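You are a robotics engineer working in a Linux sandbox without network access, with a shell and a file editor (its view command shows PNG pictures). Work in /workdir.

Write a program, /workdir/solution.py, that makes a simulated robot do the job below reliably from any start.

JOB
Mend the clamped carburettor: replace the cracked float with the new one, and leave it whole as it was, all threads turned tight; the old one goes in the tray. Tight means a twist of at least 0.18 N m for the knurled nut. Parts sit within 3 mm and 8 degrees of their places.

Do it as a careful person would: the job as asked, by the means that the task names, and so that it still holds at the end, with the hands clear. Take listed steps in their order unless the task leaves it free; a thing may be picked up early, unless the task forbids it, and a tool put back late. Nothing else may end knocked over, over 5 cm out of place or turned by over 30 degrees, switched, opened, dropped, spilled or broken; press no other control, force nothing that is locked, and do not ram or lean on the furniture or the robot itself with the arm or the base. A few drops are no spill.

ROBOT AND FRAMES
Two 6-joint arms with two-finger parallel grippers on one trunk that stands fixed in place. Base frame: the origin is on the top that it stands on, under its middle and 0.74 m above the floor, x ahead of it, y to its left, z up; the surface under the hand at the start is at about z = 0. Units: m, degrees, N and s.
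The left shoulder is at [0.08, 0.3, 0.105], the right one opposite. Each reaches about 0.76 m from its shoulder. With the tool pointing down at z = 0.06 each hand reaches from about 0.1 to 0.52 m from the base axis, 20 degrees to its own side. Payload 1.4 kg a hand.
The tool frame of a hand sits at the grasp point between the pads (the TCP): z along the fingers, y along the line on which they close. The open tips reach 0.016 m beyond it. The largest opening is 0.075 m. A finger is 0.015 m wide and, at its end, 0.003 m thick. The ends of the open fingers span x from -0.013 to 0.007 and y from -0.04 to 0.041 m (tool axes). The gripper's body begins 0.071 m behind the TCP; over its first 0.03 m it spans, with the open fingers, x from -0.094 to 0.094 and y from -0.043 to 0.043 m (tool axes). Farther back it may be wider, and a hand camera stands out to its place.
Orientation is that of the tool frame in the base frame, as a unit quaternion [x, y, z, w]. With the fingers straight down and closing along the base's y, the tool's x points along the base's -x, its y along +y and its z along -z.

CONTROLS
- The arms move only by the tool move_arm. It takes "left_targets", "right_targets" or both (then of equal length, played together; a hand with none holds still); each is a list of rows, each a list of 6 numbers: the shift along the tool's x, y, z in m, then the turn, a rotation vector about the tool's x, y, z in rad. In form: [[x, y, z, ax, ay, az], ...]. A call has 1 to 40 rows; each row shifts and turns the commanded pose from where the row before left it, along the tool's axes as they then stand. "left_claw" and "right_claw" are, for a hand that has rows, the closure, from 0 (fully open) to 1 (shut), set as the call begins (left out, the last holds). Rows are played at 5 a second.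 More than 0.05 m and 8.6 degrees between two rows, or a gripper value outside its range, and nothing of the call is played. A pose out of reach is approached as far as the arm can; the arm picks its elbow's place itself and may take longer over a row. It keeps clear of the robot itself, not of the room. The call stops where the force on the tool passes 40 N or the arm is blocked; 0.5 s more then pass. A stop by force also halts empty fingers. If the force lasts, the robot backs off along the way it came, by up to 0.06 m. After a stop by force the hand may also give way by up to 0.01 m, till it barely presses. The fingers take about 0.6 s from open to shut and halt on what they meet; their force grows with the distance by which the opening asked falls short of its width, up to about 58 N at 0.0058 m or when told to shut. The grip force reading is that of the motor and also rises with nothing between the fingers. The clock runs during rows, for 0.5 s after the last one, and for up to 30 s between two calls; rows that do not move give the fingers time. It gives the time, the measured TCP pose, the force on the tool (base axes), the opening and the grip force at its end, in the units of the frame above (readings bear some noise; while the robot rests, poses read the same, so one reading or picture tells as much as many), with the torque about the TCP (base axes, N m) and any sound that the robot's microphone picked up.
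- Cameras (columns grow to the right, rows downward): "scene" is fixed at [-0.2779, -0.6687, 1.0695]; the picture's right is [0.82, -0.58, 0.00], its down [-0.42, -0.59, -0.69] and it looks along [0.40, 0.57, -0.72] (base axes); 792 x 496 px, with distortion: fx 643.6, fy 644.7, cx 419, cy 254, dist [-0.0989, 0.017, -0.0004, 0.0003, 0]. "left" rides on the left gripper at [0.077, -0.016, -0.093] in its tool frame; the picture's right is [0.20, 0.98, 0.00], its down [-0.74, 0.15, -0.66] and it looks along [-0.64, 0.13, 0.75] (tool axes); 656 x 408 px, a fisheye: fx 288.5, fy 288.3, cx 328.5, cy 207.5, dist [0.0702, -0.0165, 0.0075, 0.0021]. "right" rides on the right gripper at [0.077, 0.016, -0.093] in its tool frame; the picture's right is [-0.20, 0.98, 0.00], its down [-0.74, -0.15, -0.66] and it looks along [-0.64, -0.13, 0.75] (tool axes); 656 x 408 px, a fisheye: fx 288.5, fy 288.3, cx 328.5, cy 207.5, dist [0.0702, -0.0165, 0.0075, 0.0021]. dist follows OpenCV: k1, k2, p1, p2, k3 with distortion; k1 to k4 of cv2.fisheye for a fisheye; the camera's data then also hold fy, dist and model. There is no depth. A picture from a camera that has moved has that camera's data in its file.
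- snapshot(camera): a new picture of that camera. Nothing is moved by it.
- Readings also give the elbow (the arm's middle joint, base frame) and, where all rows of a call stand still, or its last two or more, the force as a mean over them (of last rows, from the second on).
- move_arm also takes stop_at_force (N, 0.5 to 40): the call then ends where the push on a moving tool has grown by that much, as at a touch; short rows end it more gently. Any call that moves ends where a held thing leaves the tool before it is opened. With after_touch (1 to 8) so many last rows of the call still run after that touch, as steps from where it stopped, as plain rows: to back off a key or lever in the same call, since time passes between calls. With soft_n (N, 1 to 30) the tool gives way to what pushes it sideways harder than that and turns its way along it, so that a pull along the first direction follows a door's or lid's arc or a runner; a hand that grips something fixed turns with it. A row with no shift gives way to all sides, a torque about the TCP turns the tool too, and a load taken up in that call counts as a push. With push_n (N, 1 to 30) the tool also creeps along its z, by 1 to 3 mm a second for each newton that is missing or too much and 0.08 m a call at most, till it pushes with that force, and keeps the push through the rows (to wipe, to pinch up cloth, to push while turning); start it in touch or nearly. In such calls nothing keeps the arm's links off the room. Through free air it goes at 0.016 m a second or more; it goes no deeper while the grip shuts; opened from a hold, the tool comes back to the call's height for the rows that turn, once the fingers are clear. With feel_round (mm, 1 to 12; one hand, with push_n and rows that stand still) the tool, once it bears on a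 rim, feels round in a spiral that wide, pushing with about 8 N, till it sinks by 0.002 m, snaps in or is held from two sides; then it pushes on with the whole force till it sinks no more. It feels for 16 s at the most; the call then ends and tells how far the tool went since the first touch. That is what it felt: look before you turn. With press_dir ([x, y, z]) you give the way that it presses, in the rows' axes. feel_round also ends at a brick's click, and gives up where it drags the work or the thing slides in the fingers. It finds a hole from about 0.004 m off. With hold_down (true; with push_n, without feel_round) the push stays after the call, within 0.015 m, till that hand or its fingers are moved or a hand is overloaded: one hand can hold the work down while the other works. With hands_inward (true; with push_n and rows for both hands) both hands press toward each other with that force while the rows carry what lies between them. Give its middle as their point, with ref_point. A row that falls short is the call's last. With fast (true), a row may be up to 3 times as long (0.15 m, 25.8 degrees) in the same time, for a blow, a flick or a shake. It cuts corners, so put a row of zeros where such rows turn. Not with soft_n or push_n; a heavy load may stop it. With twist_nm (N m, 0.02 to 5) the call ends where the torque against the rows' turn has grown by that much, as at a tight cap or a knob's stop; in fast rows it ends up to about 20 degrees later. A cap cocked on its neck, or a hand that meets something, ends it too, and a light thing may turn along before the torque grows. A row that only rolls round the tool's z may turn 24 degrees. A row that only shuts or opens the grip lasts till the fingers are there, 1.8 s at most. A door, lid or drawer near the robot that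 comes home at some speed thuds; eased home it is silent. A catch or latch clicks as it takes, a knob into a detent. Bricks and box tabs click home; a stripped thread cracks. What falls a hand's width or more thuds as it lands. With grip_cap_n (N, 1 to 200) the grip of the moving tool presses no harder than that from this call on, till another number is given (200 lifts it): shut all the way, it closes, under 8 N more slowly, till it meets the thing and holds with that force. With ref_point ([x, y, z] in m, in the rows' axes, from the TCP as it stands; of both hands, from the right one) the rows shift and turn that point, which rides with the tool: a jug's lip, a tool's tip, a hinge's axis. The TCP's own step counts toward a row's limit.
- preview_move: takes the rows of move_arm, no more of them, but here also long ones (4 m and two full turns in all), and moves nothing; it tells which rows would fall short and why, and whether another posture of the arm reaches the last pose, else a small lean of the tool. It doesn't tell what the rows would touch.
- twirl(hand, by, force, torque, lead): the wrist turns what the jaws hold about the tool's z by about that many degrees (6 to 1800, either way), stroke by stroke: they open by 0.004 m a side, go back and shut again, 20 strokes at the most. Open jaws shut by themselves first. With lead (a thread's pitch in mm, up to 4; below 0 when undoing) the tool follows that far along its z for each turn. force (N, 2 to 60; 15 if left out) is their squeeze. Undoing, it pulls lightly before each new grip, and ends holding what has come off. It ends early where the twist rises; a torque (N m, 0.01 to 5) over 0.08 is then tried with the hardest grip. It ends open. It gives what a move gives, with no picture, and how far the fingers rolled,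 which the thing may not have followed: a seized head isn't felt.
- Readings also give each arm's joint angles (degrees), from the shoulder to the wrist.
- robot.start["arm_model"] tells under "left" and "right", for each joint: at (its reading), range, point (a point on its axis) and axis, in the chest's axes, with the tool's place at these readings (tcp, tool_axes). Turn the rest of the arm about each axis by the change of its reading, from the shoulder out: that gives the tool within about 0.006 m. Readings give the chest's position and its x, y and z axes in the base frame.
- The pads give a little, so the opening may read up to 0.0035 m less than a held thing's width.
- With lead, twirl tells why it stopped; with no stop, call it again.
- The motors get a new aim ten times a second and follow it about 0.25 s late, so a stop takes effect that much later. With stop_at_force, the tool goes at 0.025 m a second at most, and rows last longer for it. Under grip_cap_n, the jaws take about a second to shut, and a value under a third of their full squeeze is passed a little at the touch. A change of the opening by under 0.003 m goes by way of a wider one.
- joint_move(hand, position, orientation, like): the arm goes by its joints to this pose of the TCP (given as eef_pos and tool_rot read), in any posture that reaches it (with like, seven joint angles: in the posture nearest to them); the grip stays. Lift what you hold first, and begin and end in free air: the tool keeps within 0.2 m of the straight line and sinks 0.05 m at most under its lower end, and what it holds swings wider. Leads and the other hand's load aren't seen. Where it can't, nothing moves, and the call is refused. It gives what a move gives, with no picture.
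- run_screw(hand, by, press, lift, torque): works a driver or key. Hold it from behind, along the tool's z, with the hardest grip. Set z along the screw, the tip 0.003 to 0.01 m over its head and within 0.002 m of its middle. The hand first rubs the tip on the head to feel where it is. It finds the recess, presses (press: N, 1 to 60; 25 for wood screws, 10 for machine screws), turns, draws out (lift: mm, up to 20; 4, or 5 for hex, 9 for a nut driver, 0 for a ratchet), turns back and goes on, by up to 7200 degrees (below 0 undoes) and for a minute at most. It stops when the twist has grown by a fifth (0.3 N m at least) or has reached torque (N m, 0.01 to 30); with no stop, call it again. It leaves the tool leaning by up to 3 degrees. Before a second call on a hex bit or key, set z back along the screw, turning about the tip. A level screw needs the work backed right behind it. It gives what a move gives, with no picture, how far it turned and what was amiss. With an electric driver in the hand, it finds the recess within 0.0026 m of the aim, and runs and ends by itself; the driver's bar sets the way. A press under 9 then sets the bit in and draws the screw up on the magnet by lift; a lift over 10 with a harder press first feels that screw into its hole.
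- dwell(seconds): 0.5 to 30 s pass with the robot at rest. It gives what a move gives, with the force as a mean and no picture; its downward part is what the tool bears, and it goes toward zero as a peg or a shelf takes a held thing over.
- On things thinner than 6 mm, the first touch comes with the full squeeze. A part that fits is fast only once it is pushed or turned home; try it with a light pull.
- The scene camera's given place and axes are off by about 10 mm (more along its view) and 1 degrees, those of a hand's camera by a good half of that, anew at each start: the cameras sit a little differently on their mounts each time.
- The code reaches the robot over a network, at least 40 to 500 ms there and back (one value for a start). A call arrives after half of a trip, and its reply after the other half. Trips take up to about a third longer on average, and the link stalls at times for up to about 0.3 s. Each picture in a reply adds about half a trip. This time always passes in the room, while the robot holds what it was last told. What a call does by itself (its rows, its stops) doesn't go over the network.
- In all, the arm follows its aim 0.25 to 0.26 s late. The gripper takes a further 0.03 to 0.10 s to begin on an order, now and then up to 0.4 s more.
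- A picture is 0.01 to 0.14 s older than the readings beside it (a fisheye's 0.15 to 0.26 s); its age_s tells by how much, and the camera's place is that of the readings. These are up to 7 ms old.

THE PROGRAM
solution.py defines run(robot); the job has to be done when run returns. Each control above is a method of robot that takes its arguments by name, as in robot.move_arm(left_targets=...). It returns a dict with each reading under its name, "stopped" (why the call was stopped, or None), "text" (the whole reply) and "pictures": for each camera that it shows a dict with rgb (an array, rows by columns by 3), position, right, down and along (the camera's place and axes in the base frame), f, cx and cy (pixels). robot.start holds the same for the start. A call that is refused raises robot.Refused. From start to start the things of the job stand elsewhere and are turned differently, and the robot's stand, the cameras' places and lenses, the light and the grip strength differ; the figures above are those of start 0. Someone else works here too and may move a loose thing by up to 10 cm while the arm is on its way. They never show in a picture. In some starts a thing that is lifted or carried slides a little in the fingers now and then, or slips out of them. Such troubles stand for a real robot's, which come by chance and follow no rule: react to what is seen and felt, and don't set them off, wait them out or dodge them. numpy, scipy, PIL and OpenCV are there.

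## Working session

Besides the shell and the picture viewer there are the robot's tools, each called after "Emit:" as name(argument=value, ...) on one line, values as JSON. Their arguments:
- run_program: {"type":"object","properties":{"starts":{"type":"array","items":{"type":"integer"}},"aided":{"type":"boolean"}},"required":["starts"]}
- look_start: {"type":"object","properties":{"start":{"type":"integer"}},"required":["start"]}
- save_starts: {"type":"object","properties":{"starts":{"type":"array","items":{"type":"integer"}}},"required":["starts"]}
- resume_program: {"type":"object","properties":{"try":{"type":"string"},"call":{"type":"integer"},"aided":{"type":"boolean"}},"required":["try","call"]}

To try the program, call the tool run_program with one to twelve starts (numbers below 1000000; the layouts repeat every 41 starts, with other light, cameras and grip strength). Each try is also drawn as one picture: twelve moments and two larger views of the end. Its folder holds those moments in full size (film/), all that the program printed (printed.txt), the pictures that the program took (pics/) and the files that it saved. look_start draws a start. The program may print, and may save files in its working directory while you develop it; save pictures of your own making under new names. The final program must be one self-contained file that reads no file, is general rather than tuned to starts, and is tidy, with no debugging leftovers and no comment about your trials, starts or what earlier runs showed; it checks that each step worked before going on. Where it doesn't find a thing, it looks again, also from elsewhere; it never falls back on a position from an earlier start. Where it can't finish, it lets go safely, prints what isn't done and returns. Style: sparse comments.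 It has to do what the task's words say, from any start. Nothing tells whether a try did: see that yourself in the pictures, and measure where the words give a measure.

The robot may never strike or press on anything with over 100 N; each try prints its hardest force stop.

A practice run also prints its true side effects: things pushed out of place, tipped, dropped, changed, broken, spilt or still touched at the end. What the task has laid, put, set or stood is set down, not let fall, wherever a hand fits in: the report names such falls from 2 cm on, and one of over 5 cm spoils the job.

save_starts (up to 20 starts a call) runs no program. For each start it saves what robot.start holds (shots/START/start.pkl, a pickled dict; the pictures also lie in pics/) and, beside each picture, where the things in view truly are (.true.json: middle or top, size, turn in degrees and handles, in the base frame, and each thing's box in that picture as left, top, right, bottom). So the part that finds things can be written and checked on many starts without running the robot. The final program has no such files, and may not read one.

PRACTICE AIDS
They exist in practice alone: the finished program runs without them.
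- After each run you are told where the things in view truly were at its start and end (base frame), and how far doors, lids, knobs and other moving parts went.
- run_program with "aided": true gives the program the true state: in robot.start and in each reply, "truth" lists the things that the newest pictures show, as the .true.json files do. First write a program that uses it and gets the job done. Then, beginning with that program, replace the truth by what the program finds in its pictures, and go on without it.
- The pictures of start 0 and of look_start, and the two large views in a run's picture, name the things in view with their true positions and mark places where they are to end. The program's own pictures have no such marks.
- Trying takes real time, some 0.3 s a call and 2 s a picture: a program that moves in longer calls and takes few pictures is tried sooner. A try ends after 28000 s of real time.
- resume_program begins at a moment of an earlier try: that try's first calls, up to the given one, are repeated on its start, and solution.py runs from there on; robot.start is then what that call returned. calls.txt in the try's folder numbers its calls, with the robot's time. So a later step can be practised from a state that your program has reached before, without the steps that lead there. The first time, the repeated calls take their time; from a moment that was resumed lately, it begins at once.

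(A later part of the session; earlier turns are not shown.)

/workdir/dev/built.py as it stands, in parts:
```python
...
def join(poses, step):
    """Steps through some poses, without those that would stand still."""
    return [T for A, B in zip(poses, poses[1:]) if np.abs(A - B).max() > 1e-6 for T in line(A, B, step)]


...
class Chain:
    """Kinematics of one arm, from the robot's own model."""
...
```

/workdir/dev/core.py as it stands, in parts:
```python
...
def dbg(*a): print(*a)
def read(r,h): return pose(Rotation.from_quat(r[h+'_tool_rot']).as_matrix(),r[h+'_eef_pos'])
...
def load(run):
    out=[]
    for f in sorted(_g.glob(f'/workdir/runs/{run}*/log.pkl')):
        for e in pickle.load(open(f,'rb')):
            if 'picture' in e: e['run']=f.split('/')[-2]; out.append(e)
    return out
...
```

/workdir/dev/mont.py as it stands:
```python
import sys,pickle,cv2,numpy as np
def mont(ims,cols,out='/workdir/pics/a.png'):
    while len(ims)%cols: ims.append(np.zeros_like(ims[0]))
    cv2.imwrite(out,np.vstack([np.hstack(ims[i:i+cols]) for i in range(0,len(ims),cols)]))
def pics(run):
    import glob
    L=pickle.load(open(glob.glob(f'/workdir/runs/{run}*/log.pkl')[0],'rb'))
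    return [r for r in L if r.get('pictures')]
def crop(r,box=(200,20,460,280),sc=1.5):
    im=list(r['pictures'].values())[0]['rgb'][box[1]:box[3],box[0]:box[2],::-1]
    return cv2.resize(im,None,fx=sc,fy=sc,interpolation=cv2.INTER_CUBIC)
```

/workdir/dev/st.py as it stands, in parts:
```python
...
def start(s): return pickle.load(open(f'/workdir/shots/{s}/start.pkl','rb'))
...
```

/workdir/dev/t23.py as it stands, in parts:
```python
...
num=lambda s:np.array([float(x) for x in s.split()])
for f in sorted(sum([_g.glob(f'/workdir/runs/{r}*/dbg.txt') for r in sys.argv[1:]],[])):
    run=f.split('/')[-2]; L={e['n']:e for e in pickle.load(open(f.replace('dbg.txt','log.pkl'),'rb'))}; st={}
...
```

Emit:
run_program(starts=[10,35,43,52,53,54,55,56,57,58,59,62], aided=true)

```text
start 10: the program ran to its end; ended at 490 s after 213 calls; force stops 0; side effects: none; picture: runs/025_start10/film.png
truly, at the start (base frame, m): clamped carburettor middle [0.232, 0.008, 0.053], turned -48.0 degrees; new float middle [0.246, 0.175, 0.011], turned -38.0 degrees; float cup middle [0.232, 0.008, 0.083], turned -48.0 degrees; knurled nut middle [0.232, 0.008, 0.107], turned -48.0 degrees; choke knob middle [0.448, -0.318, 0.054], slid to 0.0 (shut 0.0, open 0.013); pilot jet middle [0.495, -0.315, 0.083], turned -70.0 degrees; idle screw middle [0.483, -0.352, 0.079], turned to 180.0 degrees (shut 0.0, open 540.0); throttle lever middle [0.47, -0.343, 0.047], turned to -0.0 degrees (shut 0.0, open 75.0); stripped carburettor middle [0.493, -0.308, 0.046], turned -70.0 degrees; oily cotton waste middle [0.367, -0.234, 0.016]; carburettor leaflet middle [0.426, 0.242, 0.133], turned -91.0 degrees; bowl screw middle [0.51, -0.189, 0.003], turned 72.0 degrees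; bowl screw middle [0.56, -0.237, 0.003], turned 9.0 degrees; twin float middle [0.554, -0.201, 0.009], turned -67.0 degrees; pebble middle [0.212, 0.447, 0.002], turned -40.0 degrees; plunger nut middle [0.528, -0.164, 0.006], turned -125.0 degrees
truly, at the end (base frame, m): clamped carburettor middle [0.232, 0.008, 0.053], turned -48.0 degrees; float cup middle [0.232, 0.008, 0.083], turned 29.0 degrees; knurled nut middle [0.232, 0.008, 0.107], turned 116.0 degrees; cracked float middle [0.187, -0.183, 0.015], turned -94.0 degrees; scrap top [0.185, -0.18, 0.004], turned -115.0 degrees; pebble middle [0.212, 0.447, 0.002], turned -40.0 degrees; sweet wrapper middle [0.233, 0.459, 0.0], its own corners [[0.211, 0.456, 0.0], [0.249, 0.445, 0.0], [0.255, 0.462, 0.0], [0.216, 0.474, 0.0]], 100% lying open; big screwdriver middle [0.307, -0.461, 0.013], turned 33.0 degrees; tray middle [0.185, -0.18, 0.012], turned -115.0 degrees; carburettor leaflet middle [0.426, 0.242, 0.133], turned -91.0 degrees; oily cotton waste middle [0.367, -0.234, 0.016]; choke knob middle [0.448, -0.318, 0.054], slid to 0.0 (shut 0.0, open 0.013); throttle lever middle [0.47, -0.343, 0.047], turned to -0.0 degrees (shut 0.0, open 75.0); idle screw middle [0.483, -0.352, 0.079], turned to 180.0 degrees (shut 0.0, open 540.0); fallen leaf middle [0.02, 0.63, 0.002], turned 153.0 degrees; pilot jet middle [0.495, -0.315, 0.083], turned -70.0 degrees
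truly, parts that move: choke knob slides from 0 (shut) to 13 (open) mm: 0 at the start, 0 to 0 on the way, 0 at the end; idle screw turns from 0 (shut) to 540 (open) degrees: 180 at the start, 180 to 180 on the way, 180 at the end; throttle lever turns from 0 (shut) to 75 (open) degrees: -0 at the start, -0 to -0 on the way, -0 at the end
[94] Trying again: the fingers missed the new float.
[102] Trying again: the fingers missed the new float.
[112] Trying again: the arm was held up.
[210] The nut took a twist of 0.34 N m.
[213] FINISHED
real 615.8960292339325 robot 490.4

start 35: the program ran to its end; ended at 299 s after 108 calls; force stops 0; side effects: none; picture: runs/025_start35/film.png
truly, at the start (base frame, m): clamped carburettor middle [0.091, 0.145, 0.053], turned -98.0 degrees; new float middle [0.196, 0.103, 0.011], turned 135.0 degrees; float cup middle [0.091, 0.145, 0.083], turned -98.0 degrees; knurled nut middle [0.091, 0.145, 0.107], turned -98.0 degrees; scrap top [0.247, -0.124, 0.004], turned -175.0 degrees; choke knob middle [0.448, -0.318, 0.054], slid to 0.0 (shut 0.0, open 0.013); pilot jet middle [0.495, -0.315, 0.083], turned -70.0 degrees; carburettor leaflet middle [0.411, 0.254, 0.133], turned -91.0 degrees; idle screw middle [0.483, -0.352, 0.079], turned to 180.0 degrees (shut 0.0, open 540.0); throttle lever middle [0.47, -0.343, 0.047], turned to -0.0 degrees (shut 0.0, open 75.0); oily cotton waste middle [0.367, -0.234, 0.016]; stripped carburettor middle [0.493, -0.308, 0.046], turned -70.0 degrees; bowl screw middle [0.51, -0.189, 0.003], turned 72.0 degrees; bowl screw middle [0.56, -0.237, 0.003], turned 9.0 degrees; twin float middle [0.554, -0.201, 0.009], turned -67.0 degrees; plunger nut middle [0.528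, -0.164, 0.006], turned -125.0 degrees
truly, at the end (base frame, m): clamped carburettor middle [0.091, 0.145, 0.053], turned -98.0 degrees; new float middle [0.253, 0.077, 0.011], turned 153.0 degrees; float cup middle [0.153, 0.102, 0.023], turned -24.0 degrees; knurled nut middle [0.13, -0.004, 0.008], turned -7.0 degrees; cracked float middle [0.09, 0.144, 0.077], turned -98.0 degrees; scrap top [0.247, -0.124, 0.004], turned -175.0 degrees; big screwdriver middle [0.307, -0.461, 0.013], turned 33.0 degrees; oily cotton waste middle [0.367, -0.234, 0.016]; choke knob middle [0.448, -0.318, 0.054], slid to 0.0 (shut 0.0, open 0.013); throttle lever middle [0.47, -0.343, 0.047], turned to -0.0 degrees (shut 0.0, open 75.0); idle screw middle [0.483, -0.352, 0.079], turned to 180.0 degrees (shut 0.0, open 540.0); tray middle [0.247, -0.124, 0.012], turned -175.0 degrees; pilot jet middle [0.495, -0.315, 0.083], turned -70.0 degrees; stripped carburettor middle [0.493, -0.308, 0.046], turned -70.0 degrees; fallen leaf middle [0.484, -0.552, 0.001], turned -120.0 degrees; carburettor leaflet middle [0.411, 0.254, 0.133], turned -91.0 degrees
truly, parts that move: choke knob slides from 0 (shut) to 13 (open) mm: 0 at the start, 0 to 0 on the way, 0 at the end; idle screw turns from 0 (shut) to 540 (open) degrees: 180 at the start, 180 to 180 on the way, 180 at the end; throttle lever turns from 0 (shut) to 75 (open) degrees: -0 at the start, -0 to -0 on the way, -0 at the end
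[62] Trying again: the cup slipped from the fingers.
[108] GAVE UP the cup is nowhere to be seen
real 431.7898507118225 robot 299.4

start 43: the program ran to its end; ended at 437 s after 166 calls; force stops 0; side effects: none; picture: runs/025_start43/film.png
truly, at the start (base frame, m): clamped carburettor middle [0.151, 0.01, 0.053], turned -87.0 degrees; new float middle [0.38, -0.062, 0.011], turned 155.0 degrees; float cup middle [0.151, 0.01, 0.083], turned -87.0 degrees; knurled nut middle [0.151, 0.01, 0.107], turned -87.0 degrees; scrap top [0.23, -0.157, 0.004], turned -107.0 degrees; choke knob middle [0.448, -0.268, 0.054], slid to 0.0 (shut 0.0, open 0.013); idle screw middle [0.483, -0.302, 0.079], turned to 180.0 degrees (shut 0.0, open 540.0); throttle lever middle [0.47, -0.293, 0.047], turned to -0.0 degrees (shut 0.0, open 75.0); pilot jet middle [0.495, -0.265, 0.083], turned -70.0 degrees; carburettor leaflet middle [0.428, 0.267, 0.133], turned -91.0 degrees; stripped carburettor middle [0.493, -0.258, 0.046], turned -70.0 degrees; oily cotton waste middle [0.367, -0.184, 0.016]; jet needle middle [0.57, -0.339, 0.001], turned -44.0 degrees; bowl screw middle [0.51, -0.139, 0.003], turned 72.0 degrees; big screwdriver middle [0.307, -0.411, 0.013], turned 33.0 degrees; twin float middle [0.554, -0.151, 0.009], turned -67.0 degrees
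truly, at the end (base frame, m): clamped carburettor middle [0.151, 0.01, 0.053], turned -87.0 degrees; new float middle [0.151, 0.009, 0.077], turned -168.0 degrees; float cup middle [0.303, 0.227, 0.017], turned 163.0 degrees; knurled nut middle [0.2, 0.149, 0.008], turned 28.0 degrees; cracked float middle [0.229, -0.157, 0.015], turned -174.0 degrees; scrap top [0.23, -0.157, 0.004], turned -107.0 degrees; pebble middle [0.212, 0.497, 0.002], turned -40.0 degrees; sweet wrapper middle [0.233, 0.509, 0.0], its own corners [[0.211, 0.506, 0.0], [0.249, 0.495, 0.0], [0.255, 0.512, 0.0], [0.216, 0.524, 0.0]], 100% lying open; tray middle [0.23, -0.157, 0.012], turned -107.0 degrees; carburettor leaflet middle [0.428, 0.267, 0.133], turned -91.0 degrees; fallen leaf middle [0.02, 0.68, 0.002], turned 153.0 degrees; oily cotton waste middle [0.367, -0.184, 0.016]; big screwdriver middle [0.307, -0.411, 0.013], turned 33.0 degrees
truly, parts that move: choke knob slides from 0 (shut) to 13 (open) mm: 0 at the start, 0 to 0 on the way, 0 at the end; idle screw turns from 0 (shut) to 540 (open) degrees: 180 at the start, 180 to 180 on the way, 180 at the end; throttle lever turns from 0 (shut) to 75 (open) degrees: -0 at the start, -0 to -0 on the way, -0 at the end
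[117] Trying again: the cup slipped from the fingers.
[166] GAVE UP the cup is nowhere to be seen
real 559.7281174659729 robot 437.0

start 52: the program ran to its end; ended at 446 s after 197 calls; force stops 0; side effects: none; picture: runs/025_start52/film.png
truly, at the start (base frame, m): clamped carburettor middle [0.216, -0.099, 0.053], turned -96.0 degrees; new float middle [0.254, 0.031, 0.011], turned 79.0 degrees; float cup middle [0.216, -0.099, 0.083], turned -96.0 degrees; knurled nut middle [0.216, -0.099, 0.107], turned -96.0 degrees; scrap top [0.223, -0.254, 0.004], turned -118.0 degrees; oily cotton waste middle [0.367, -0.284, 0.016]; choke knob middle [0.448, -0.368, 0.054], slid to 0.0 (shut 0.0, open 0.013); stripped carburettor middle [0.493, -0.358, 0.046], turned -70.0 degrees; throttle lever middle [0.47, -0.393, 0.047], turned to -0.0 degrees (shut 0.0, open 75.0); carburettor leaflet middle [0.432, 0.189, 0.133], turned -93.0 degrees; bowl screw middle [0.51, -0.239, 0.003], turned 72.0 degrees; sweet wrapper middle [0.233, 0.409, 0.0], its own corners [[0.211, 0.406, 0.0], [0.249, 0.395, 0.0], [0.255, 0.412, 0.0], [0.216, 0.424, 0.0]], 100% lying open; pebble middle [0.212, 0.397, 0.002], turned -40.0 degrees; plunger nut middle [0.528, -0.214, 0.006], turned -125.0 degrees; twin float middle [0.554, -0.251, 0.009], turned -67.0 degrees; bowl screw middle [0.56, -0.287, 0.003], turned 9.0 degrees
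truly, at the end (base frame, m): clamped carburettor middle [0.216, -0.099, 0.053], turned -96.0 degrees; new float middle [0.215, -0.1, 0.077], turned 10.0 degrees; float cup middle [0.215, -0.1, 0.083], turned -96.0 degrees; knurled nut middle [0.216, -0.099, 0.107], turned 79.0 degrees; cracked float middle [0.221, -0.261, 0.015], turned 164.0 degrees; scrap top [0.223, -0.254, 0.004], turned -118.0 degrees; pebble middle [0.212, 0.397, 0.002], turned -40.0 degrees; sweet wrapper middle [0.233, 0.409, 0.0], its own corners [[0.211, 0.406, 0.0], [0.249, 0.395, 0.0], [0.255, 0.412, 0.0], [0.216, 0.424, 0.0]], 100% lying open; big screwdriver middle [0.307, -0.511, 0.013], turned 33.0 degrees; tray middle [0.223, -0.254, 0.012], turned -118.0 degrees; oily cotton waste middle [0.367, -0.284, 0.016]; fallen leaf middle [0.02, 0.58, 0.002], turned 153.0 degrees; choke knob middle [0.448, -0.368, 0.054], slid to 0.0 (shut 0.0, open 0.013); throttle lever middle [0.47, -0.393, 0.047], turned to -0.0 degrees (shut 0.0, open 75.0); idle screw middle [0.483, -0.402, 0.079], turned to 180.0 degrees (shut 0.0, open 540.0); carburettor leaflet middle [0.432, 0.189, 0.133], turned -93.0 degrees
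truly, parts that move: choke knob slides from 0 (shut) to 13 (open) mm: 0 at the start, 0 to 0 on the way, 0 at the end; throttle lever turns from 0 (shut) to 75 (open) degrees: -0 at the start, -0 to -0 on the way, -0 at the end; idle screw turns from 0 (shut) to 540 (open) degrees: 180 at the start, 180 to 180 on the way, 180 at the end
[194] The nut took a twist of 0.36 N m.
[197] FINISHED
real 619.1735031604767 robot 445.8

start 53: the program ran to its end; ended at 806 s after 308 calls; force stops 0; side effects: none; picture: runs/025_start53/film.png
truly, at the start (base frame, m): clamped carburettor middle [0.165, 0.037, 0.053], turned -73.0 degrees; new float middle [0.211, 0.186, 0.011], turned 2.0 degrees; float cup middle [0.165, 0.037, 0.083], turned -73.0 degrees; knurled nut middle [0.165, 0.037, 0.107], turned -73.0 degrees; scrap top [0.184, -0.108, 0.004], turned -87.0 degrees; idle screw middle [0.483, -0.252, 0.079], turned to 180.0 degrees (shut 0.0, open 540.0); choke knob middle [0.448, -0.218, 0.054], slid to 0.0 (shut 0.0, open 0.013); throttle lever middle [0.47, -0.243, 0.047], turned to -0.0 degrees (shut 0.0, open 75.0); carburettor leaflet middle [0.426, 0.331, 0.133], turned -88.0 degrees; stripped carburettor middle [0.493, -0.208, 0.046], turned -70.0 degrees; oily cotton waste middle [0.367, -0.134, 0.016]; float pin middle [0.553, -0.324, 0.001], turned -37.0 degrees; jet needle middle [0.57, -0.289, 0.001], turned -44.0 degrees; big screwdriver middle [0.307, -0.361, 0.013], turned 33.0 degrees; fallen leaf middle [0.484, -0.452, 0.001], turned -120.0 degrees; float bowl middle [0.572, -0.396, 0.02], turned -48.0 degrees
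truly, at the end (base frame, m): clamped carburettor middle [0.165, 0.037, 0.053], turned -73.0 degrees; new float middle [0.166, 0.038, 0.077], turned -29.0 degrees; float cup middle [0.303, 0.313, 0.017], turned -35.0 degrees; knurled nut middle [0.247, 0.277, 0.008], turned 68.0 degrees; carburettor leaflet middle [0.426, 0.331, 0.133], turned -88.0 degrees; big screwdriver middle [0.307, -0.361, 0.013], turned 33.0 degrees; pebble middle [0.212, 0.547, 0.002], turned -40.0 degrees; sweet wrapper middle [0.233, 0.559, 0.0], its own corners [[0.211, 0.556, 0.0], [0.249, 0.545, 0.0], [0.255, 0.562, 0.0], [0.216, 0.574, 0.0]], 100% lying open; tray middle [0.184, -0.108, 0.012], turned -87.0 degrees; choke knob middle [0.448, -0.218, 0.054], slid to 0.0 (shut 0.0, open 0.013); idle screw middle [0.483, -0.252, 0.079], turned to 180.0 degrees (shut 0.0, open 540.0); throttle lever middle [0.47, -0.243, 0.047], turned to -0.0 degrees (shut 0.0, open 75.0); oily cotton waste middle [0.367, -0.134, 0.016]; pilot jet middle [0.495, -0.215, 0.083], turned -70.0 degrees; stripped carburettor middle [0.493, -0.208, 0.046], turned -70.0 degrees; float pin middle [0.553, -0.324, 0.001], turned -37.0 degrees
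truly, parts that move: idle screw turns from 0 (shut) to 540 (open) degrees: 180 at the start, 180 to 180 on the way, 180 at the end; choke knob slides from 0 (shut) to 13 (open) mm: 0 at the start, 0 to 0 on the way, 0 at the end; throttle lever turns from 0 (shut) to 75 (open) degrees: -0 at the start, -0 to -0 on the way, -0 at the end
[107] Trying again: the cup slipped from the fingers.
[120] Trying again: the cup was not where it had been.
[142] Trying again: the cup was not where it had been.
[152] Trying again: the cup was not where it had been.
[174] Trying again: the cup was not where it had been.
[180] Trying again: the cup was not where it had been.
[190] Trying again: the cup was not where it had been.
[214] Trying again: the cup was not where it had been.
[220] Trying again: the cup was not where it had been.
[242] Trying again: the cup was not where it had been.
[252] Trying again: the cup was not where it had been.
[274] Trying again: the cup was not where it had been.
[286] Trying again: the cup was not where it had been.
[308] Trying again: the cup was not where it had been.
[308] GAVE UP too many tries went wrong
real 1063.9240217208862 robot 806.1

start 54: the program ran to its end; ended at 467 s after 194 calls; force stops 0; side effects: none; picture: runs/025_start54/film.png
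truly, at the start (base frame, m): clamped carburettor middle [0.196, 0.029, 0.053], turned -87.0 degrees; new float middle [0.25, 0.194, 0.011], turned -64.0 degrees; float cup middle [0.196, 0.029, 0.083], turned -87.0 degrees; knurled nut middle [0.196, 0.029, 0.107], turned -87.0 degrees; scrap top [0.185, -0.203, 0.004], turned -63.0 degrees; choke knob middle [0.448, -0.318, 0.054], slid to 0.0 (shut 0.0, open 0.013); pilot jet middle [0.495, -0.315, 0.083], turned -70.0 degrees; idle screw middle [0.483, -0.352, 0.079], turned to 180.0 degrees (shut 0.0, open 540.0); throttle lever middle [0.47, -0.343, 0.047], turned to -0.0 degrees (shut 0.0, open 75.0); carburettor leaflet middle [0.42, 0.243, 0.133], turned -88.0 degrees; stripped carburettor middle [0.493, -0.308, 0.046], turned -70.0 degrees; oily cotton waste middle [0.367, -0.234, 0.016]; bowl screw middle [0.51, -0.189, 0.003], turned 72.0 degrees; bowl screw middle [0.56, -0.237, 0.003], turned 9.0 degrees; twin float middle [0.554, -0.201, 0.009], turned -67.0 degrees; plunger nut middle [0.528, -0.164, 0.006], turned -125.0 degrees
truly, at the end (base frame, m): clamped carburettor middle [0.196, 0.029, 0.053], turned -87.0 degrees; float cup middle [0.196, 0.029, 0.083], turned -91.0 degrees; knurled nut middle [0.196, 0.029, 0.107], turned 66.0 degrees; cracked float middle [0.184, -0.204, 0.015], turned -116.0 degrees; scrap top [0.185, -0.203, 0.004], turned -63.0 degrees; sweet wrapper middle [0.245, 0.459, 0.0], its own corners [[0.223, 0.458, 0.0], [0.26, 0.444, 0.0], [0.267, 0.46, 0.0], [0.23, 0.475, 0.0]], 100% lying open; big screwdriver middle [0.307, -0.461, 0.013], turned 33.0 degrees; tray middle [0.185, -0.203, 0.012], turned -63.0 degrees; oily cotton waste middle [0.367, -0.234,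 0.016]; carburettor leaflet middle [0.42, 0.243, 0.133], turned -88.0 degrees; choke knob middle [0.448, -0.318, 0.054], slid to 0.0 (shut 0.0, open 0.013); throttle lever middle [0.47, -0.343, 0.047], turned to -0.0 degrees (shut 0.0, open 75.0); idle screw middle [0.483, -0.352, 0.079], turned to 180.0 degrees (shut 0.0, open 540.0); fallen leaf middle [0.02, 0.63, 0.002], turned 153.0 degrees; pilot jet middle [0.495, -0.315, 0.083], turned -70.0 degrees; stripped carburettor middle [0.493, -0.308, 0.046], turned -70.0 degrees
truly, parts that move: choke knob slides from 0 (shut) to 13 (open) mm: 0 at the start, 0 to 0 on the way, 0 at the end; idle screw turns from 0 (shut) to 540 (open) degrees: 180 at the start, 180 to 180 on the way, 180 at the end; throttle lever turns from 0 (shut) to 75 (open) degrees: -0 at the start, -0 to -0 on the way, -0 at the end
[191] The nut took a twist of 0.40 N m.
[194] FINISHED
real 652.443000793457 robot 466.6

start 55: the program ran to its end; ended at 517 s after 200 calls; force stops 0; side effects: none; picture: runs/025_start55/film.png
truly, at the start (base frame, m): clamped carburettor middle [0.155, 0.014, 0.053], turned -25.0 degrees; new float middle [0.221, 0.167, 0.011], turned 146.0 degrees; float cup middle [0.155, 0.014, 0.083], turned -25.0 degrees; knurled nut middle [0.155, 0.014, 0.107], turned -25.0 degrees; scrap top [0.21, -0.201, 0.004], turned -110.0 degrees; choke knob middle [0.448, -0.318, 0.054], slid to 0.0 (shut 0.0, open 0.013); pilot jet middle [0.495, -0.315, 0.083], turned -70.0 degrees; idle screw middle [0.483, -0.352, 0.079], turned to 180.0 degrees (shut 0.0, open 540.0); throttle lever middle [0.47, -0.343, 0.047], turned to -0.0 degrees (shut 0.0, open 75.0); oily cotton waste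 middle [0.367, -0.234, 0.016]; stripped carburettor middle [0.493, -0.308, 0.046], turned -70.0 degrees; carburettor leaflet middle [0.434, 0.254, 0.133], turned -78.0 degrees; bowl screw middle [0.51, -0.189, 0.003], turned 72.0 degrees; bowl screw middle [0.56, -0.237, 0.003], turned 9.0 degrees; twin float middle [0.554, -0.201, 0.009], turned -67.0 degrees; plunger nut middle [0.528, -0.164, 0.006], turned -125.0 degrees
truly, at the end (base frame, m): clamped carburettor middle [0.156, 0.014, 0.053], turned -25.0 degrees; float cup middle [0.156, 0.014, 0.083], turned -25.0 degrees; knurled nut middle [0.156, 0.014, 0.107], turned 145.0 degrees; cracked float middle [0.212, -0.202, 0.015], turned -37.0 degrees; scrap top [0.21, -0.201, 0.004], turned -110.0 degrees; pebble middle [0.212, 0.447, 0.002], turned -40.0 degrees; sweet wrapper middle [0.233, 0.459, 0.0], its own corners [[0.211, 0.456, 0.0], [0.249, 0.445, 0.0], [0.255, 0.462, 0.0], [0.216, 0.474, 0.0]], 100% lying open; big screwdriver middle [0.307, -0.461, 0.013], turned 33.0 degrees; tray middle [0.21, -0.201, 0.012], turned -110.0 degrees; carburettor leaflet middle [0.434, 0.254, 0.133], turned -78.0 degrees; oily cotton waste middle [0.367, -0.234, 0.016]; choke knob middle [0.448, -0.318, 0.054], slid to 0.0 (shut 0.0, open 0.013); throttle lever middle [0.47, -0.343, 0.047], turned to -0.0 degrees (shut 0.0, open 75.0); idle screw middle [0.483, -0.352, 0.079], turned to 180.0 degrees (shut 0.0, open 540.0); pilot jet middle [0.495, -0.315, 0.083], turned -70.0 degrees; stripped carburettor middle [0.493, -0.308, 0.046], turned -70.0 degrees
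truly, parts that move: choke knob slides from 0 (shut) to 13 (open) mm: 0 at the start, 0 to 0 on the way, 0 at the end; idle screw turns from 0 (shut) to 540 (open) degrees: 180 at the start, 180 to 180 on the way, 180 at the end; throttle lever turns from 0 (shut) to 75 (open) degrees: -0 at the start, -0 to -0 on the way, -0 at the end
[75] Trying again: the fingers missed the cracked float.
[197] The nut took a twist of 0.36 N m.
[200] FINISHED
real 623.977281332016 robot 516.7

start 56: the program ran to its end; ended at 543 s after 209 calls; force stops 0; side effects: none; picture: runs/025_start56/film.png
truly, at the start (base frame, m): clamped carburettor middle [0.223, -0.033, 0.053], turned -62.0 degrees; new float middle [0.244, 0.164, 0.011], turned 21.0 degrees; float cup middle [0.223, -0.033, 0.083], turned -62.0 degrees; knurled nut middle [0.223, -0.033, 0.107], turned -62.0 degrees; scrap top [0.183, -0.216, 0.004], turned -65.0 degrees; choke knob middle [0.448, -0.318, 0.054], slid to 0.0 (shut 0.0, open 0.013); pilot jet middle [0.495, -0.315, 0.083], turned -70.0 degrees; idle screw middle [0.483, -0.352, 0.079], turned to 180.0 degrees (shut 0.0, open 540.0); throttle lever middle [0.47, -0.343, 0.047], turned to -0.0 degrees (shut 0.0, open 75.0); stripped carburettor middle [0.493, -0.308, 0.046], turned -70.0 degrees; oily cotton waste middle [0.367, -0.234, 0.016]; carburettor leaflet middle [0.434, 0.255, 0.133], turned -95.0 degrees; bowl screw middle [0.51, -0.189, 0.003], turned 72.0 degrees; bowl screw middle [0.56, -0.237, 0.003], turned 9.0 degrees; twin float middle [0.554, -0.201, 0.009], turned -67.0 degrees; plunger nut middle [0.528, -0.164, 0.006], turned -125.0 degrees
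truly, at the end (base frame, m): clamped carburettor middle [0.223, -0.033, 0.053], turned -63.0 degrees; float cup middle [0.222, -0.033, 0.083], turned -50.0 degrees; knurled nut middle [0.223, -0.033, 0.107], turned 117.0 degrees; cracked float middle [0.183, -0.218, 0.015], turned -154.0 degrees; scrap top [0.183, -0.217, 0.004], turned -65.0 degrees; sweet wrapper middle [0.233, 0.459, 0.0], its own corners [[0.211, 0.456, 0.0], [0.249, 0.445, 0.0], [0.255, 0.462, 0.0], [0.216, 0.474, 0.0]], 100% lying open; big screwdriver middle [0.307, -0.461, 0.013], turned 33.0 degrees; tray middle [0.183, -0.217, 0.012], turned -65.0 degrees; oily cotton waste middle [0.367, -0.234, 0.016]; choke knob middle [0.448, -0.318, 0.054], slid to 0.0 (shut 0.0, open 0.013); fallen leaf middle [0.02, 0.63, 0.002], turned 153.0 degrees; carburettor leaflet middle [0.434, 0.255, 0.133], turned -95.0 degrees; throttle lever middle [0.47, -0.343, 0.047], turned to -0.0 degrees (shut 0.0, open 75.0); idle screw middle [0.483, -0.352, 0.079], turned to 180.0 degrees (shut 0.0, open 540.0); pilot jet middle [0.495, -0.315, 0.083], turned -70.0 degrees; stripped carburettor middle [0.493, -0.308, 0.046], turned -70.0 degrees
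truly, parts that move: choke knob slides from 0 (shut) to 13 (open) mm: 0 at the start, 0 to 0 on the way, 0 at the end; idle screw turns from 0 (shut) to 540 (open) degrees: 180 at the start, 180 to 180 on the way, 180 at the end; throttle lever turns from 0 (shut) to 75 (open) degrees: -0 at the start, -0 to -0 on the way, -0 at the end
[93] Trying again: the new float has been moved.
[206] The nut took a twist of 0.39 N m.
[209] FINISHED
real 653.3958010673523 robot 542.6

start 57: the program ran to its end; ended at 406 s after 158 calls; force stops 0; side effects: none; picture: runs/025_start57/film.png
truly, at the start (base frame, m): clamped carburettor middle [0.183, 0.002, 0.053], turned -93.0 degrees; new float middle [0.152, 0.141, 0.011], turned 72.0 degrees; float cup middle [0.183, 0.002, 0.083], turned -93.0 degrees; knurled nut middle [0.183, 0.002, 0.107], turned -93.0 degrees; scrap top [0.166, -0.155, 0.004], turned -99.0 degrees; idle screw middle [0.433, -0.302, 0.079], turned to 180.0 degrees (shut 0.0, open 540.0); pilot jet middle [0.445, -0.265, 0.083], turned -70.0 degrees; choke knob middle [0.398, -0.268, 0.054], slid to 0.0 (shut 0.0, open 0.013); throttle lever middle [0.42, -0.293, 0.047], turned to -0.0 degrees (shut 0.0, open 75.0); stripped carburettor middle [0.443, -0.258, 0.046], turned -70.0 degrees; sweet wrapper middle [0.183, 0.509, 0.0], its own corners [[0.161, 0.506, 0.0], [0.199, 0.495, 0.0], [0.205, 0.512, 0.0], [0.166, 0.524, 0.0]], 100% lying open; pebble middle [0.162, 0.497, 0.002], turned -40.0 degrees; oily cotton waste middle [0.317, -0.184, 0.016]; jet needle middle [0.52, -0.339, 0.001], turned -44.0 degrees; float pin middle [0.503, -0.374, 0.001], turned -37.0 degrees; bowl screw middle [0.46, -0.139, 0.003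], turned 72.0 degrees
truly, at the end (base frame, m): clamped carburettor middle [0.183, 0.002, 0.053], turned -93.0 degrees; new float middle [0.152, 0.141, 0.011], turned 72.0 degrees; float cup middle [0.259, 0.292, 0.025], turned 131.0 degrees; knurled nut middle [0.195, 0.217, 0.008], turned -114.0 degrees; cracked float middle [0.183, 0.001, 0.077], turned -93.0 degrees; scrap top [0.166, -0.155, 0.004], turned -99.0 degrees; big screwdriver middle [0.257, -0.411, 0.013], turned 33.0 degrees; carburettor leaflet middle [0.378, 0.295, 0.133], turned -91.0 degrees; pebble middle [0.162, 0.497, 0.002], turned -40.0 degrees; sweet wrapper middle [0.183, 0.509, 0.0], its own corners [[0.161, 0.506, 0.0], [0.199, 0.495, 0.0], [0.205, 0.512, 0.0], [0.166, 0.524, 0.0]], 100% lying open; choke knob middle [0.398, -0.268, 0.054], slid to 0.0 (shut 0.0, open 0.013); idle screw middle [0.433, -0.302, 0.079], turned to 180.0 degrees (shut 0.0, open 540.0); throttle lever middle [0.42, -0.293, 0.047], turned to -0.0 degrees (shut 0.0, open 75.0); tray middle [0.166, -0.155, 0.012], turned -99.0 degrees; oily cotton waste middle [0.317, -0.184, 0.016]; pilot jet middle [0.445, -0.265, 0.083], turned -70.0 degrees
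truly, parts that move: idle screw turns from 0 (shut) to 540 (open) degrees: 180 at the start, 180 to 180 on the way, 180 at the end; choke knob slides from 0 (shut) to 13 (open) mm: 0 at the start, 0 to 0 on the way, 0 at the end; throttle lever turns from 0 (shut) to 75 (open) degrees: -0 at the start, -0 to -0 on the way, -0 at the end
[65] Trying again: the cup slipped from the fingers.
[74] Trying again: the cup was not where it had been.
[78] Trying again: the cup has been moved.
[82] Trying again: the cup has been moved.
[90] Trying again: the cup was not where it had been.
[94] Trying again: the cup has been moved.
[102] Trying again: the cup was not where it had been.
[110] Trying again: the cup was not where it had been.
[118] Trying again: the cup was not where it had been.
[126] Trying again: the cup was not where it had been.
[134] Trying again: the cup was not where it had been.
[142] Trying again: the cup was not where it had been.
[150] Trying again: the cup was not where it had been.
[158] Trying again: the cup was not where it had been.
[158] GAVE UP too many tries went wrong
real 639.2676286697388 robot 405.5

start 58: the program ran to its end; ended at 611 s after 241 calls; force stops 0; side effects: none; picture: runs/025_start58/film.png
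truly, at the start (base frame, m): clamped carburettor middle [0.24, -0.012, 0.053], turned -82.0 degrees; new float middle [0.221, 0.247, 0.011], turned 18.0 degrees; float cup middle [0.24, -0.012, 0.083], turned -82.0 degrees; knurled nut middle [0.24, -0.012, 0.107], turned -82.0 degrees; choke knob middle [0.448, -0.318, 0.054], slid to 0.0 (shut 0.0, open 0.013); pilot jet middle [0.495, -0.315, 0.083], turned -70.0 degrees; idle screw middle [0.483, -0.352, 0.079], turned to 180.0 degrees (shut 0.0, open 540.0); throttle lever middle [0.47, -0.343, 0.047], turned to -0.0 degrees (shut 0.0, open 75.0); oily cotton waste middle [0.367, -0.234, 0.016]; stripped carburettor middle [0.493, -0.308, 0.046], turned -70.0 degrees; carburettor leaflet middle [0.433, 0.23, 0.133], turned -86.0 degrees; bowl screw middle [0.51, -0.189, 0.003], turned 72.0 degrees; bowl screw middle [0.56, -0.237, 0.003], turned 9.0 degrees; twin float middle [0.554, -0.201, 0.009], turned -67.0 degrees; pebble middle [0.212, 0.447, 0.002], turned -40.0 degrees; plunger nut middle [0.528, -0.164, 0.006], turned -125.0 degrees
truly, at the end (base frame, m): clamped carburettor middle [0.24, -0.012, 0.053], turned -82.0 degrees; float cup middle [0.241, -0.011, 0.083], turned 34.0 degrees; knurled nut middle [0.24, -0.012, 0.107], turned -50.0 degrees; cracked float middle [0.184, -0.236, 0.015], turned -114.0 degrees; scrap top [0.183, -0.233, 0.004], turned -82.0 degrees; pebble middle [0.212, 0.447, 0.002], turned -40.0 degrees; sweet wrapper middle [0.233, 0.459, 0.0], its own corners [[0.211, 0.456, 0.0], [0.249, 0.445, 0.0], [0.255, 0.462, 0.0], [0.216, 0.474, 0.0]], 100% lying open; big screwdriver middle [0.307, -0.461, 0.013], turned 33.0 degrees; tray middle [0.183, -0.233, 0.012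], turned -82.0 degrees; carburettor leaflet middle [0.433, 0.23, 0.133], turned -86.0 degrees; oily cotton waste middle [0.367, -0.234, 0.016]; choke knob middle [0.448, -0.318, 0.054], slid to 0.0 (shut 0.0, open 0.013); fallen leaf middle [0.02, 0.63, 0.002], turned 153.0 degrees; throttle lever middle [0.47, -0.343, 0.047], turned to -0.0 degrees (shut 0.0, open 75.0); idle screw middle [0.483, -0.352, 0.079], turned to 180.0 degrees (shut 0.0, open 540.0); pilot jet middle [0.495, -0.315, 0.083], turned -70.0 degrees
truly, parts that move: choke knob slides from 0 (shut) to 13 (open) mm: 0 at the start, 0 to 0 on the way, 0 at the end; idle screw turns from 0 (shut) to 540 (open) degrees: 180 at the start, 180 to 180 on the way, 180 at the end; throttle lever turns from 0 (shut) to 75 (open) degrees: -0 at the start, -0 to -0 on the way, -0 at the end
[141] Trying again: the thread did not catch.
[217] The nut took a twist of 0.44 N m.
[221] Trying again: the cup or the nut does not look seated.
[225] Trying again: the cup or the nut does not look seated.
[229] Trying again: the carburettor has been moved.
[232] Trying again: the arm was held up.
[234] Trying again: the carburettor has been moved.
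[238] Trying again: the cup or the nut does not look seated.
[241] FINISHED
real 802.901650428772 robot 610.9

start 59: the program ran to its end; ended at 721 s after 279 calls; force stops 0; side effects: none; picture: runs/025_start59/film.png
truly, at the start (base frame, m): clamped carburettor middle [0.2, 0.003, 0.053], turned -119.0 degrees; new float middle [0.193, 0.191, 0.011], turned 85.0 degrees; float cup middle [0.2, 0.003, 0.083], turned -119.0 degrees; knurled nut middle [0.2, 0.003, 0.107], turned -119.0 degrees; scrap top [0.213, -0.255, 0.004], turned -89.0 degrees; choke knob middle [0.448, -0.318, 0.054], slid to 0.0 (shut 0.0, open 0.013); pilot jet middle [0.495, -0.315, 0.083], turned -70.0 degrees; idle screw middle [0.483, -0.352, 0.079], turned to 180.0 degrees (shut 0.0, open 540.0); throttle lever middle [0.47, -0.343, 0.047], turned to -0.0 degrees (shut 0.0, open 75.0); stripped carburettor middle [0.493, -0.308, 0.046], turned -70.0 degrees; oily cotton waste middle [0.367, -0.234, 0.016]; carburettor leaflet middle [0.419, 0.222, 0.133], turned -86.0 degrees; bowl screw middle [0.51, -0.189, 0.003], turned 72.0 degrees; bowl screw middle [0.56, -0.237, 0.003], turned 9.0 degrees; twin float middle [0.554, -0.201, 0.009], turned -67.0 degrees; plunger nut middle [0.528, -0.164, 0.006], turned -125.0 degrees
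truly, at the end (base frame, m): clamped carburettor middle [0.201, 0.003, 0.053], turned -119.0 degrees; float cup middle [0.2, 0.003, 0.083], turned -118.0 degrees; knurled nut middle [0.201, 0.003, 0.107], turned -30.0 degrees; cracked float middle [0.212, -0.26, 0.015], turned 122.0 degrees; scrap top [0.211, -0.256, 0.004], turned -89.0 degrees; sweet wrapper middle [0.233, 0.459, 0.0], its own corners [[0.211, 0.456, 0.0], [0.249, 0.445, 0.0], [0.255, 0.462, 0.0], [0.216, 0.474, 0.0]], 100% lying open; big screwdriver middle [0.307, -0.461, 0.013], turned 33.0 degrees; tray middle [0.211, -0.256, 0.012], turned -89.0 degrees; oily cotton waste middle [0.367, -0.234, 0.016]; choke knob middle [0.448, -0.318, 0.054], slid to 0.0 (shut 0.0, open 0.013); throttle lever middle [0.47, -0.343, 0.047], turned to -0.0 degrees (shut 0.0, open 75.0); carburettor leaflet middle [0.419, 0.222, 0.133], turned -86.0 degrees; idle screw middle [0.483, -0.352, 0.079], turned to 180.0 degrees (shut 0.0, open 540.0); fallen leaf middle [0.02, 0.63, 0.002], turned 153.0 degrees; pilot jet middle [0.495, -0.315, 0.083], turned -70.0 degrees; stripped carburettor middle [0.493, -0.308, 0.046], turned -70.0 degrees
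truly, parts that move: choke knob slides from 0 (shut) to 13 (open) mm: 0 at the start, 0 to 0 on the way, 0 at the end; idle screw turns from 0 (shut) to 540 (open) degrees: 180 at the start, 180 to 180 on the way, 180 at the end; throttle lever turns from 0 (shut) to 75 (open) degrees: -0 at the start, -0 to -0 on the way, -0 at the end
[131] Trying again: the nut slipped from the fingers.
[170] Trying again: the fingers missed the nut.
[276] The nut took a twist of 0.35 N m.
[279] FINISHED
real 897.7416713237762 robot 720.9

start 62: the program ran to its end; ended at 296 s after 106 calls; force stops 0; side effects: none; picture: runs/025_start62/film.png
truly, at the start (base frame, m): clamped carburettor middle [0.237, 0.001, 0.053], turned -34.0 degrees; new float middle [0.248, 0.183, 0.011], turned 167.0 degrees; float cup middle [0.237, 0.001, 0.083], turned -34.0 degrees; knurled nut middle [0.237, 0.001, 0.107], turned -34.0 degrees; scrap top [0.229, -0.24, 0.004], turned -90.0 degrees; choke knob middle [0.448, -0.318, 0.054], slid to 0.0 (shut 0.0, open 0.013); pilot jet middle [0.495, -0.315, 0.083], turned -70.0 degrees; idle screw middle [0.483, -0.352, 0.079], turned to 180.0 degrees (shut 0.0, open 540.0); throttle lever middle [0.47, -0.343, 0.047], turned to -0.0 degrees (shut 0.0, open 75.0); oily cotton waste middle [0.367, -0.234, 0.016]; stripped carburettor middle [0.493, -0.308, 0.046], turned -70.0 degrees; carburettor leaflet middle [0.432, 0.236, 0.133], turned -90.0 degrees; bowl screw middle [0.51, -0.189, 0.003], turned 72.0 degrees; bowl screw middle [0.56, -0.237, 0.003], turned 9.0 degrees; tray middle [0.229, -0.24, 0.012], turned -90.0 degrees; twin float middle [0.554, -0.201, 0.009], turned -67.0 degrees
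truly, at the end (base frame, m): clamped carburettor middle [0.237, 0.001, 0.053], turned -34.0 degrees; new float middle [0.248, 0.183, 0.011], turned 167.0 degrees; float cup middle [0.237, 0.002, 0.083], turned -45.0 degrees; knurled nut middle [0.692, 0.868, 0.013], turned -125.0 degrees; scrap top [0.229, -0.24, 0.004], turned -90.0 degrees; big screwdriver middle [0.307, -0.461, 0.013], turned 33.0 degrees; tray middle [0.229, -0.24, 0.012], turned -90.0 degrees; carburettor leaflet middle [0.432, 0.236, 0.133], turned -90.0 degrees; oily cotton waste middle [0.367, -0.234, 0.016]; choke knob middle [0.448, -0.318, 0.054], slid to 0.0 (shut 0.0, open 0.013); throttle lever middle [0.47, -0.343, 0.047], turned to -0.0 degrees (shut 0.0, open 75.0); idle screw middle [0.483, -0.352, 0.079], turned to 180.0 degrees (shut 0.0, open 540.0); pilot jet middle [0.495, -0.315, 0.083], turned -70.0 degrees; stripped carburettor middle [0.493, -0.308, 0.046], turned -70.0 degrees; plunger nut middle [0.528, -0.164, 0.006], turned -125.0 degrees; bowl screw middle [0.554, -0.121, 0.003], turned -19.0 degrees
truly, parts that move: choke knob slides from 0 (shut) to 13 (open) mm: 0 at the start, 0 to 0 on the way, 0 at the end; idle screw turns from 0 (shut) to 540 (open) degrees: 180 at the start, 180 to 180 on the way, 180 at the end; throttle lever turns from 0 (shut) to 75 (open) degrees: -0 at the start, -0 to -0 on the way, -0 at the end
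[51] Trying again: the nut slipped from the fingers.
[76] Trying again: the nut was not where it had been.
[104] Trying again: the nut was not where it had been.
[106] GAVE UP the nut lies where no hand can get at it
real 429.85900688171387 robot 295.3
```

```bash
cd /workdir/dev; cat > t27.py <<'EOF'
from core import *
import core,re,sys,glob
NAME={'nut':'knurled nut','cup':'float cup'}
st=pickle.load(open(glob.glob('/workdir/shots/*/start.pkl')[0],'rb')); C={s:Chain(st,s) for s in('left','right')}
for f in sorted(sum([glob.glob(f'/workdir/runs/{r}*/dbg.txt') for r in sys.argv[1:]],[])):
    lines=open(f).read().split('\n'); run=f.split('/')[-2]; L=None
    for i,l in enumerate(lines):
        m=re.match(r'\[(\d+) (\d+)\] REPLY move_arm stopped in row (\d+) \((\w+) hand\): the held thing left',l)
        if not m: continue
        n,t,row,side=int(m[1]),int(m[2]),int(m[3]),m[4]
        p=re.search(r'the (.*) slipped',' '.join(lines[i:i+3]))
        if not p: continue
        p=p[1]; L=L or pickle.load(open(f.replace('dbg.txt','log.pkl'),'rb'))
        sh=[x for x in lines[:i] if ' shut ' in x][-1]; ts=int(sh.split()[1][:-1])
        gr=[re.search(r'grip .*?\] \[([^\]]*)\]',x)[1] for x in lines[lines.index(sh):i] if '] grip ' in x]
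        def tr(e): return [x for x in e['truth'] or [] if x['name']==NAME.get(p,p)]
        a=[tr(e)[0] for e in L if e['n']<n and tr(e)][-1]; b=[tr(e)[0] for e in L if e['n']>n and tr(e)]
        print(run,n,p,'row',row,'t since shut',t-ts,'grips',[np.array(g.split(),float).round().tolist() for g in gr],'last',np.round(np.array(a['centre'])*1000),'->',b and (np.round(np.array(b[0]['centre'])*1000),b[0]['tilt']))
EOF
python t27.py 018 023 024 025
```

```text
Traceback (most recent call last):
  File "/workdir/dev/t27.py", line 17, in <module>
    a=[tr(e)[0] for e in L if e['n']<n and tr(e)][-1]; b=[tr(e)[0] for e in L if e['n']>n and tr(e)]
      ~~~~~~~~~~~~~~~~~~~~~~~~~~~~~~~~~~~~~~~~~~~^^^^
IndexError: list index out of range
```

```bash
cd /workdir; ls; ls dev runs | head -100; wc -l src/*.py
```

```text
dev
pics
runs
shots
solution.py
src
start0
summ.py
dev:
__pycache__
a1.py
an2.py
an3.py
build.sh
built.py
core.py
dev1.py
dims.py
e2.py
e3.py
ed.py
fallback1.py
final.sh
fing.pkl
fing2.pkl
fingers.py
fingers2.py
harness.py
kin0.py
m1.py
mont.py
shapes0.py
src_v18
src_v22
st.py
state.pkl
state2.pkl
sum.sh
t1.py
t10.py
t11.py
t12.py
t13.py
t14.py
t15.py
t16.py
t17.py
t18.py
t19.py
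t2.py
t20.py
t21.py
t22.py
t23.py
t24.py
t25.py
t26.py
t27.py
t3.py
t4.py
t5.py
t6.py
t7.py
t8.py
t9.py
vis0.py
x1.py
x2.py
x3.py
x4.py

runs:
002_start1
005_start0
006_start0
007_start0
008_start0
009_start0
010_start0
011_start0
012_start0
013_start0
014_start0
015_start5
015_start7
016_start0
017_start1
017_start10
017_start17
017_start2
017_start27
017_start3
017_start30
017_start33
017_start35
017_start7
017_start8
017_start9
018_start10
018_start11
018_start15
018_start18
018_start2
018_start21
018_start3
018_start32
018_start35
018_start4
  139 src/a_geometry.py
  176 src/b_view.py
   39 src/c_models.py
  215 src/d_search.py
  207 src/e_arm.py
  371 src/f_bench.py
  239 src/g_job.py
  240 src/h_job.py
 1626 total
```

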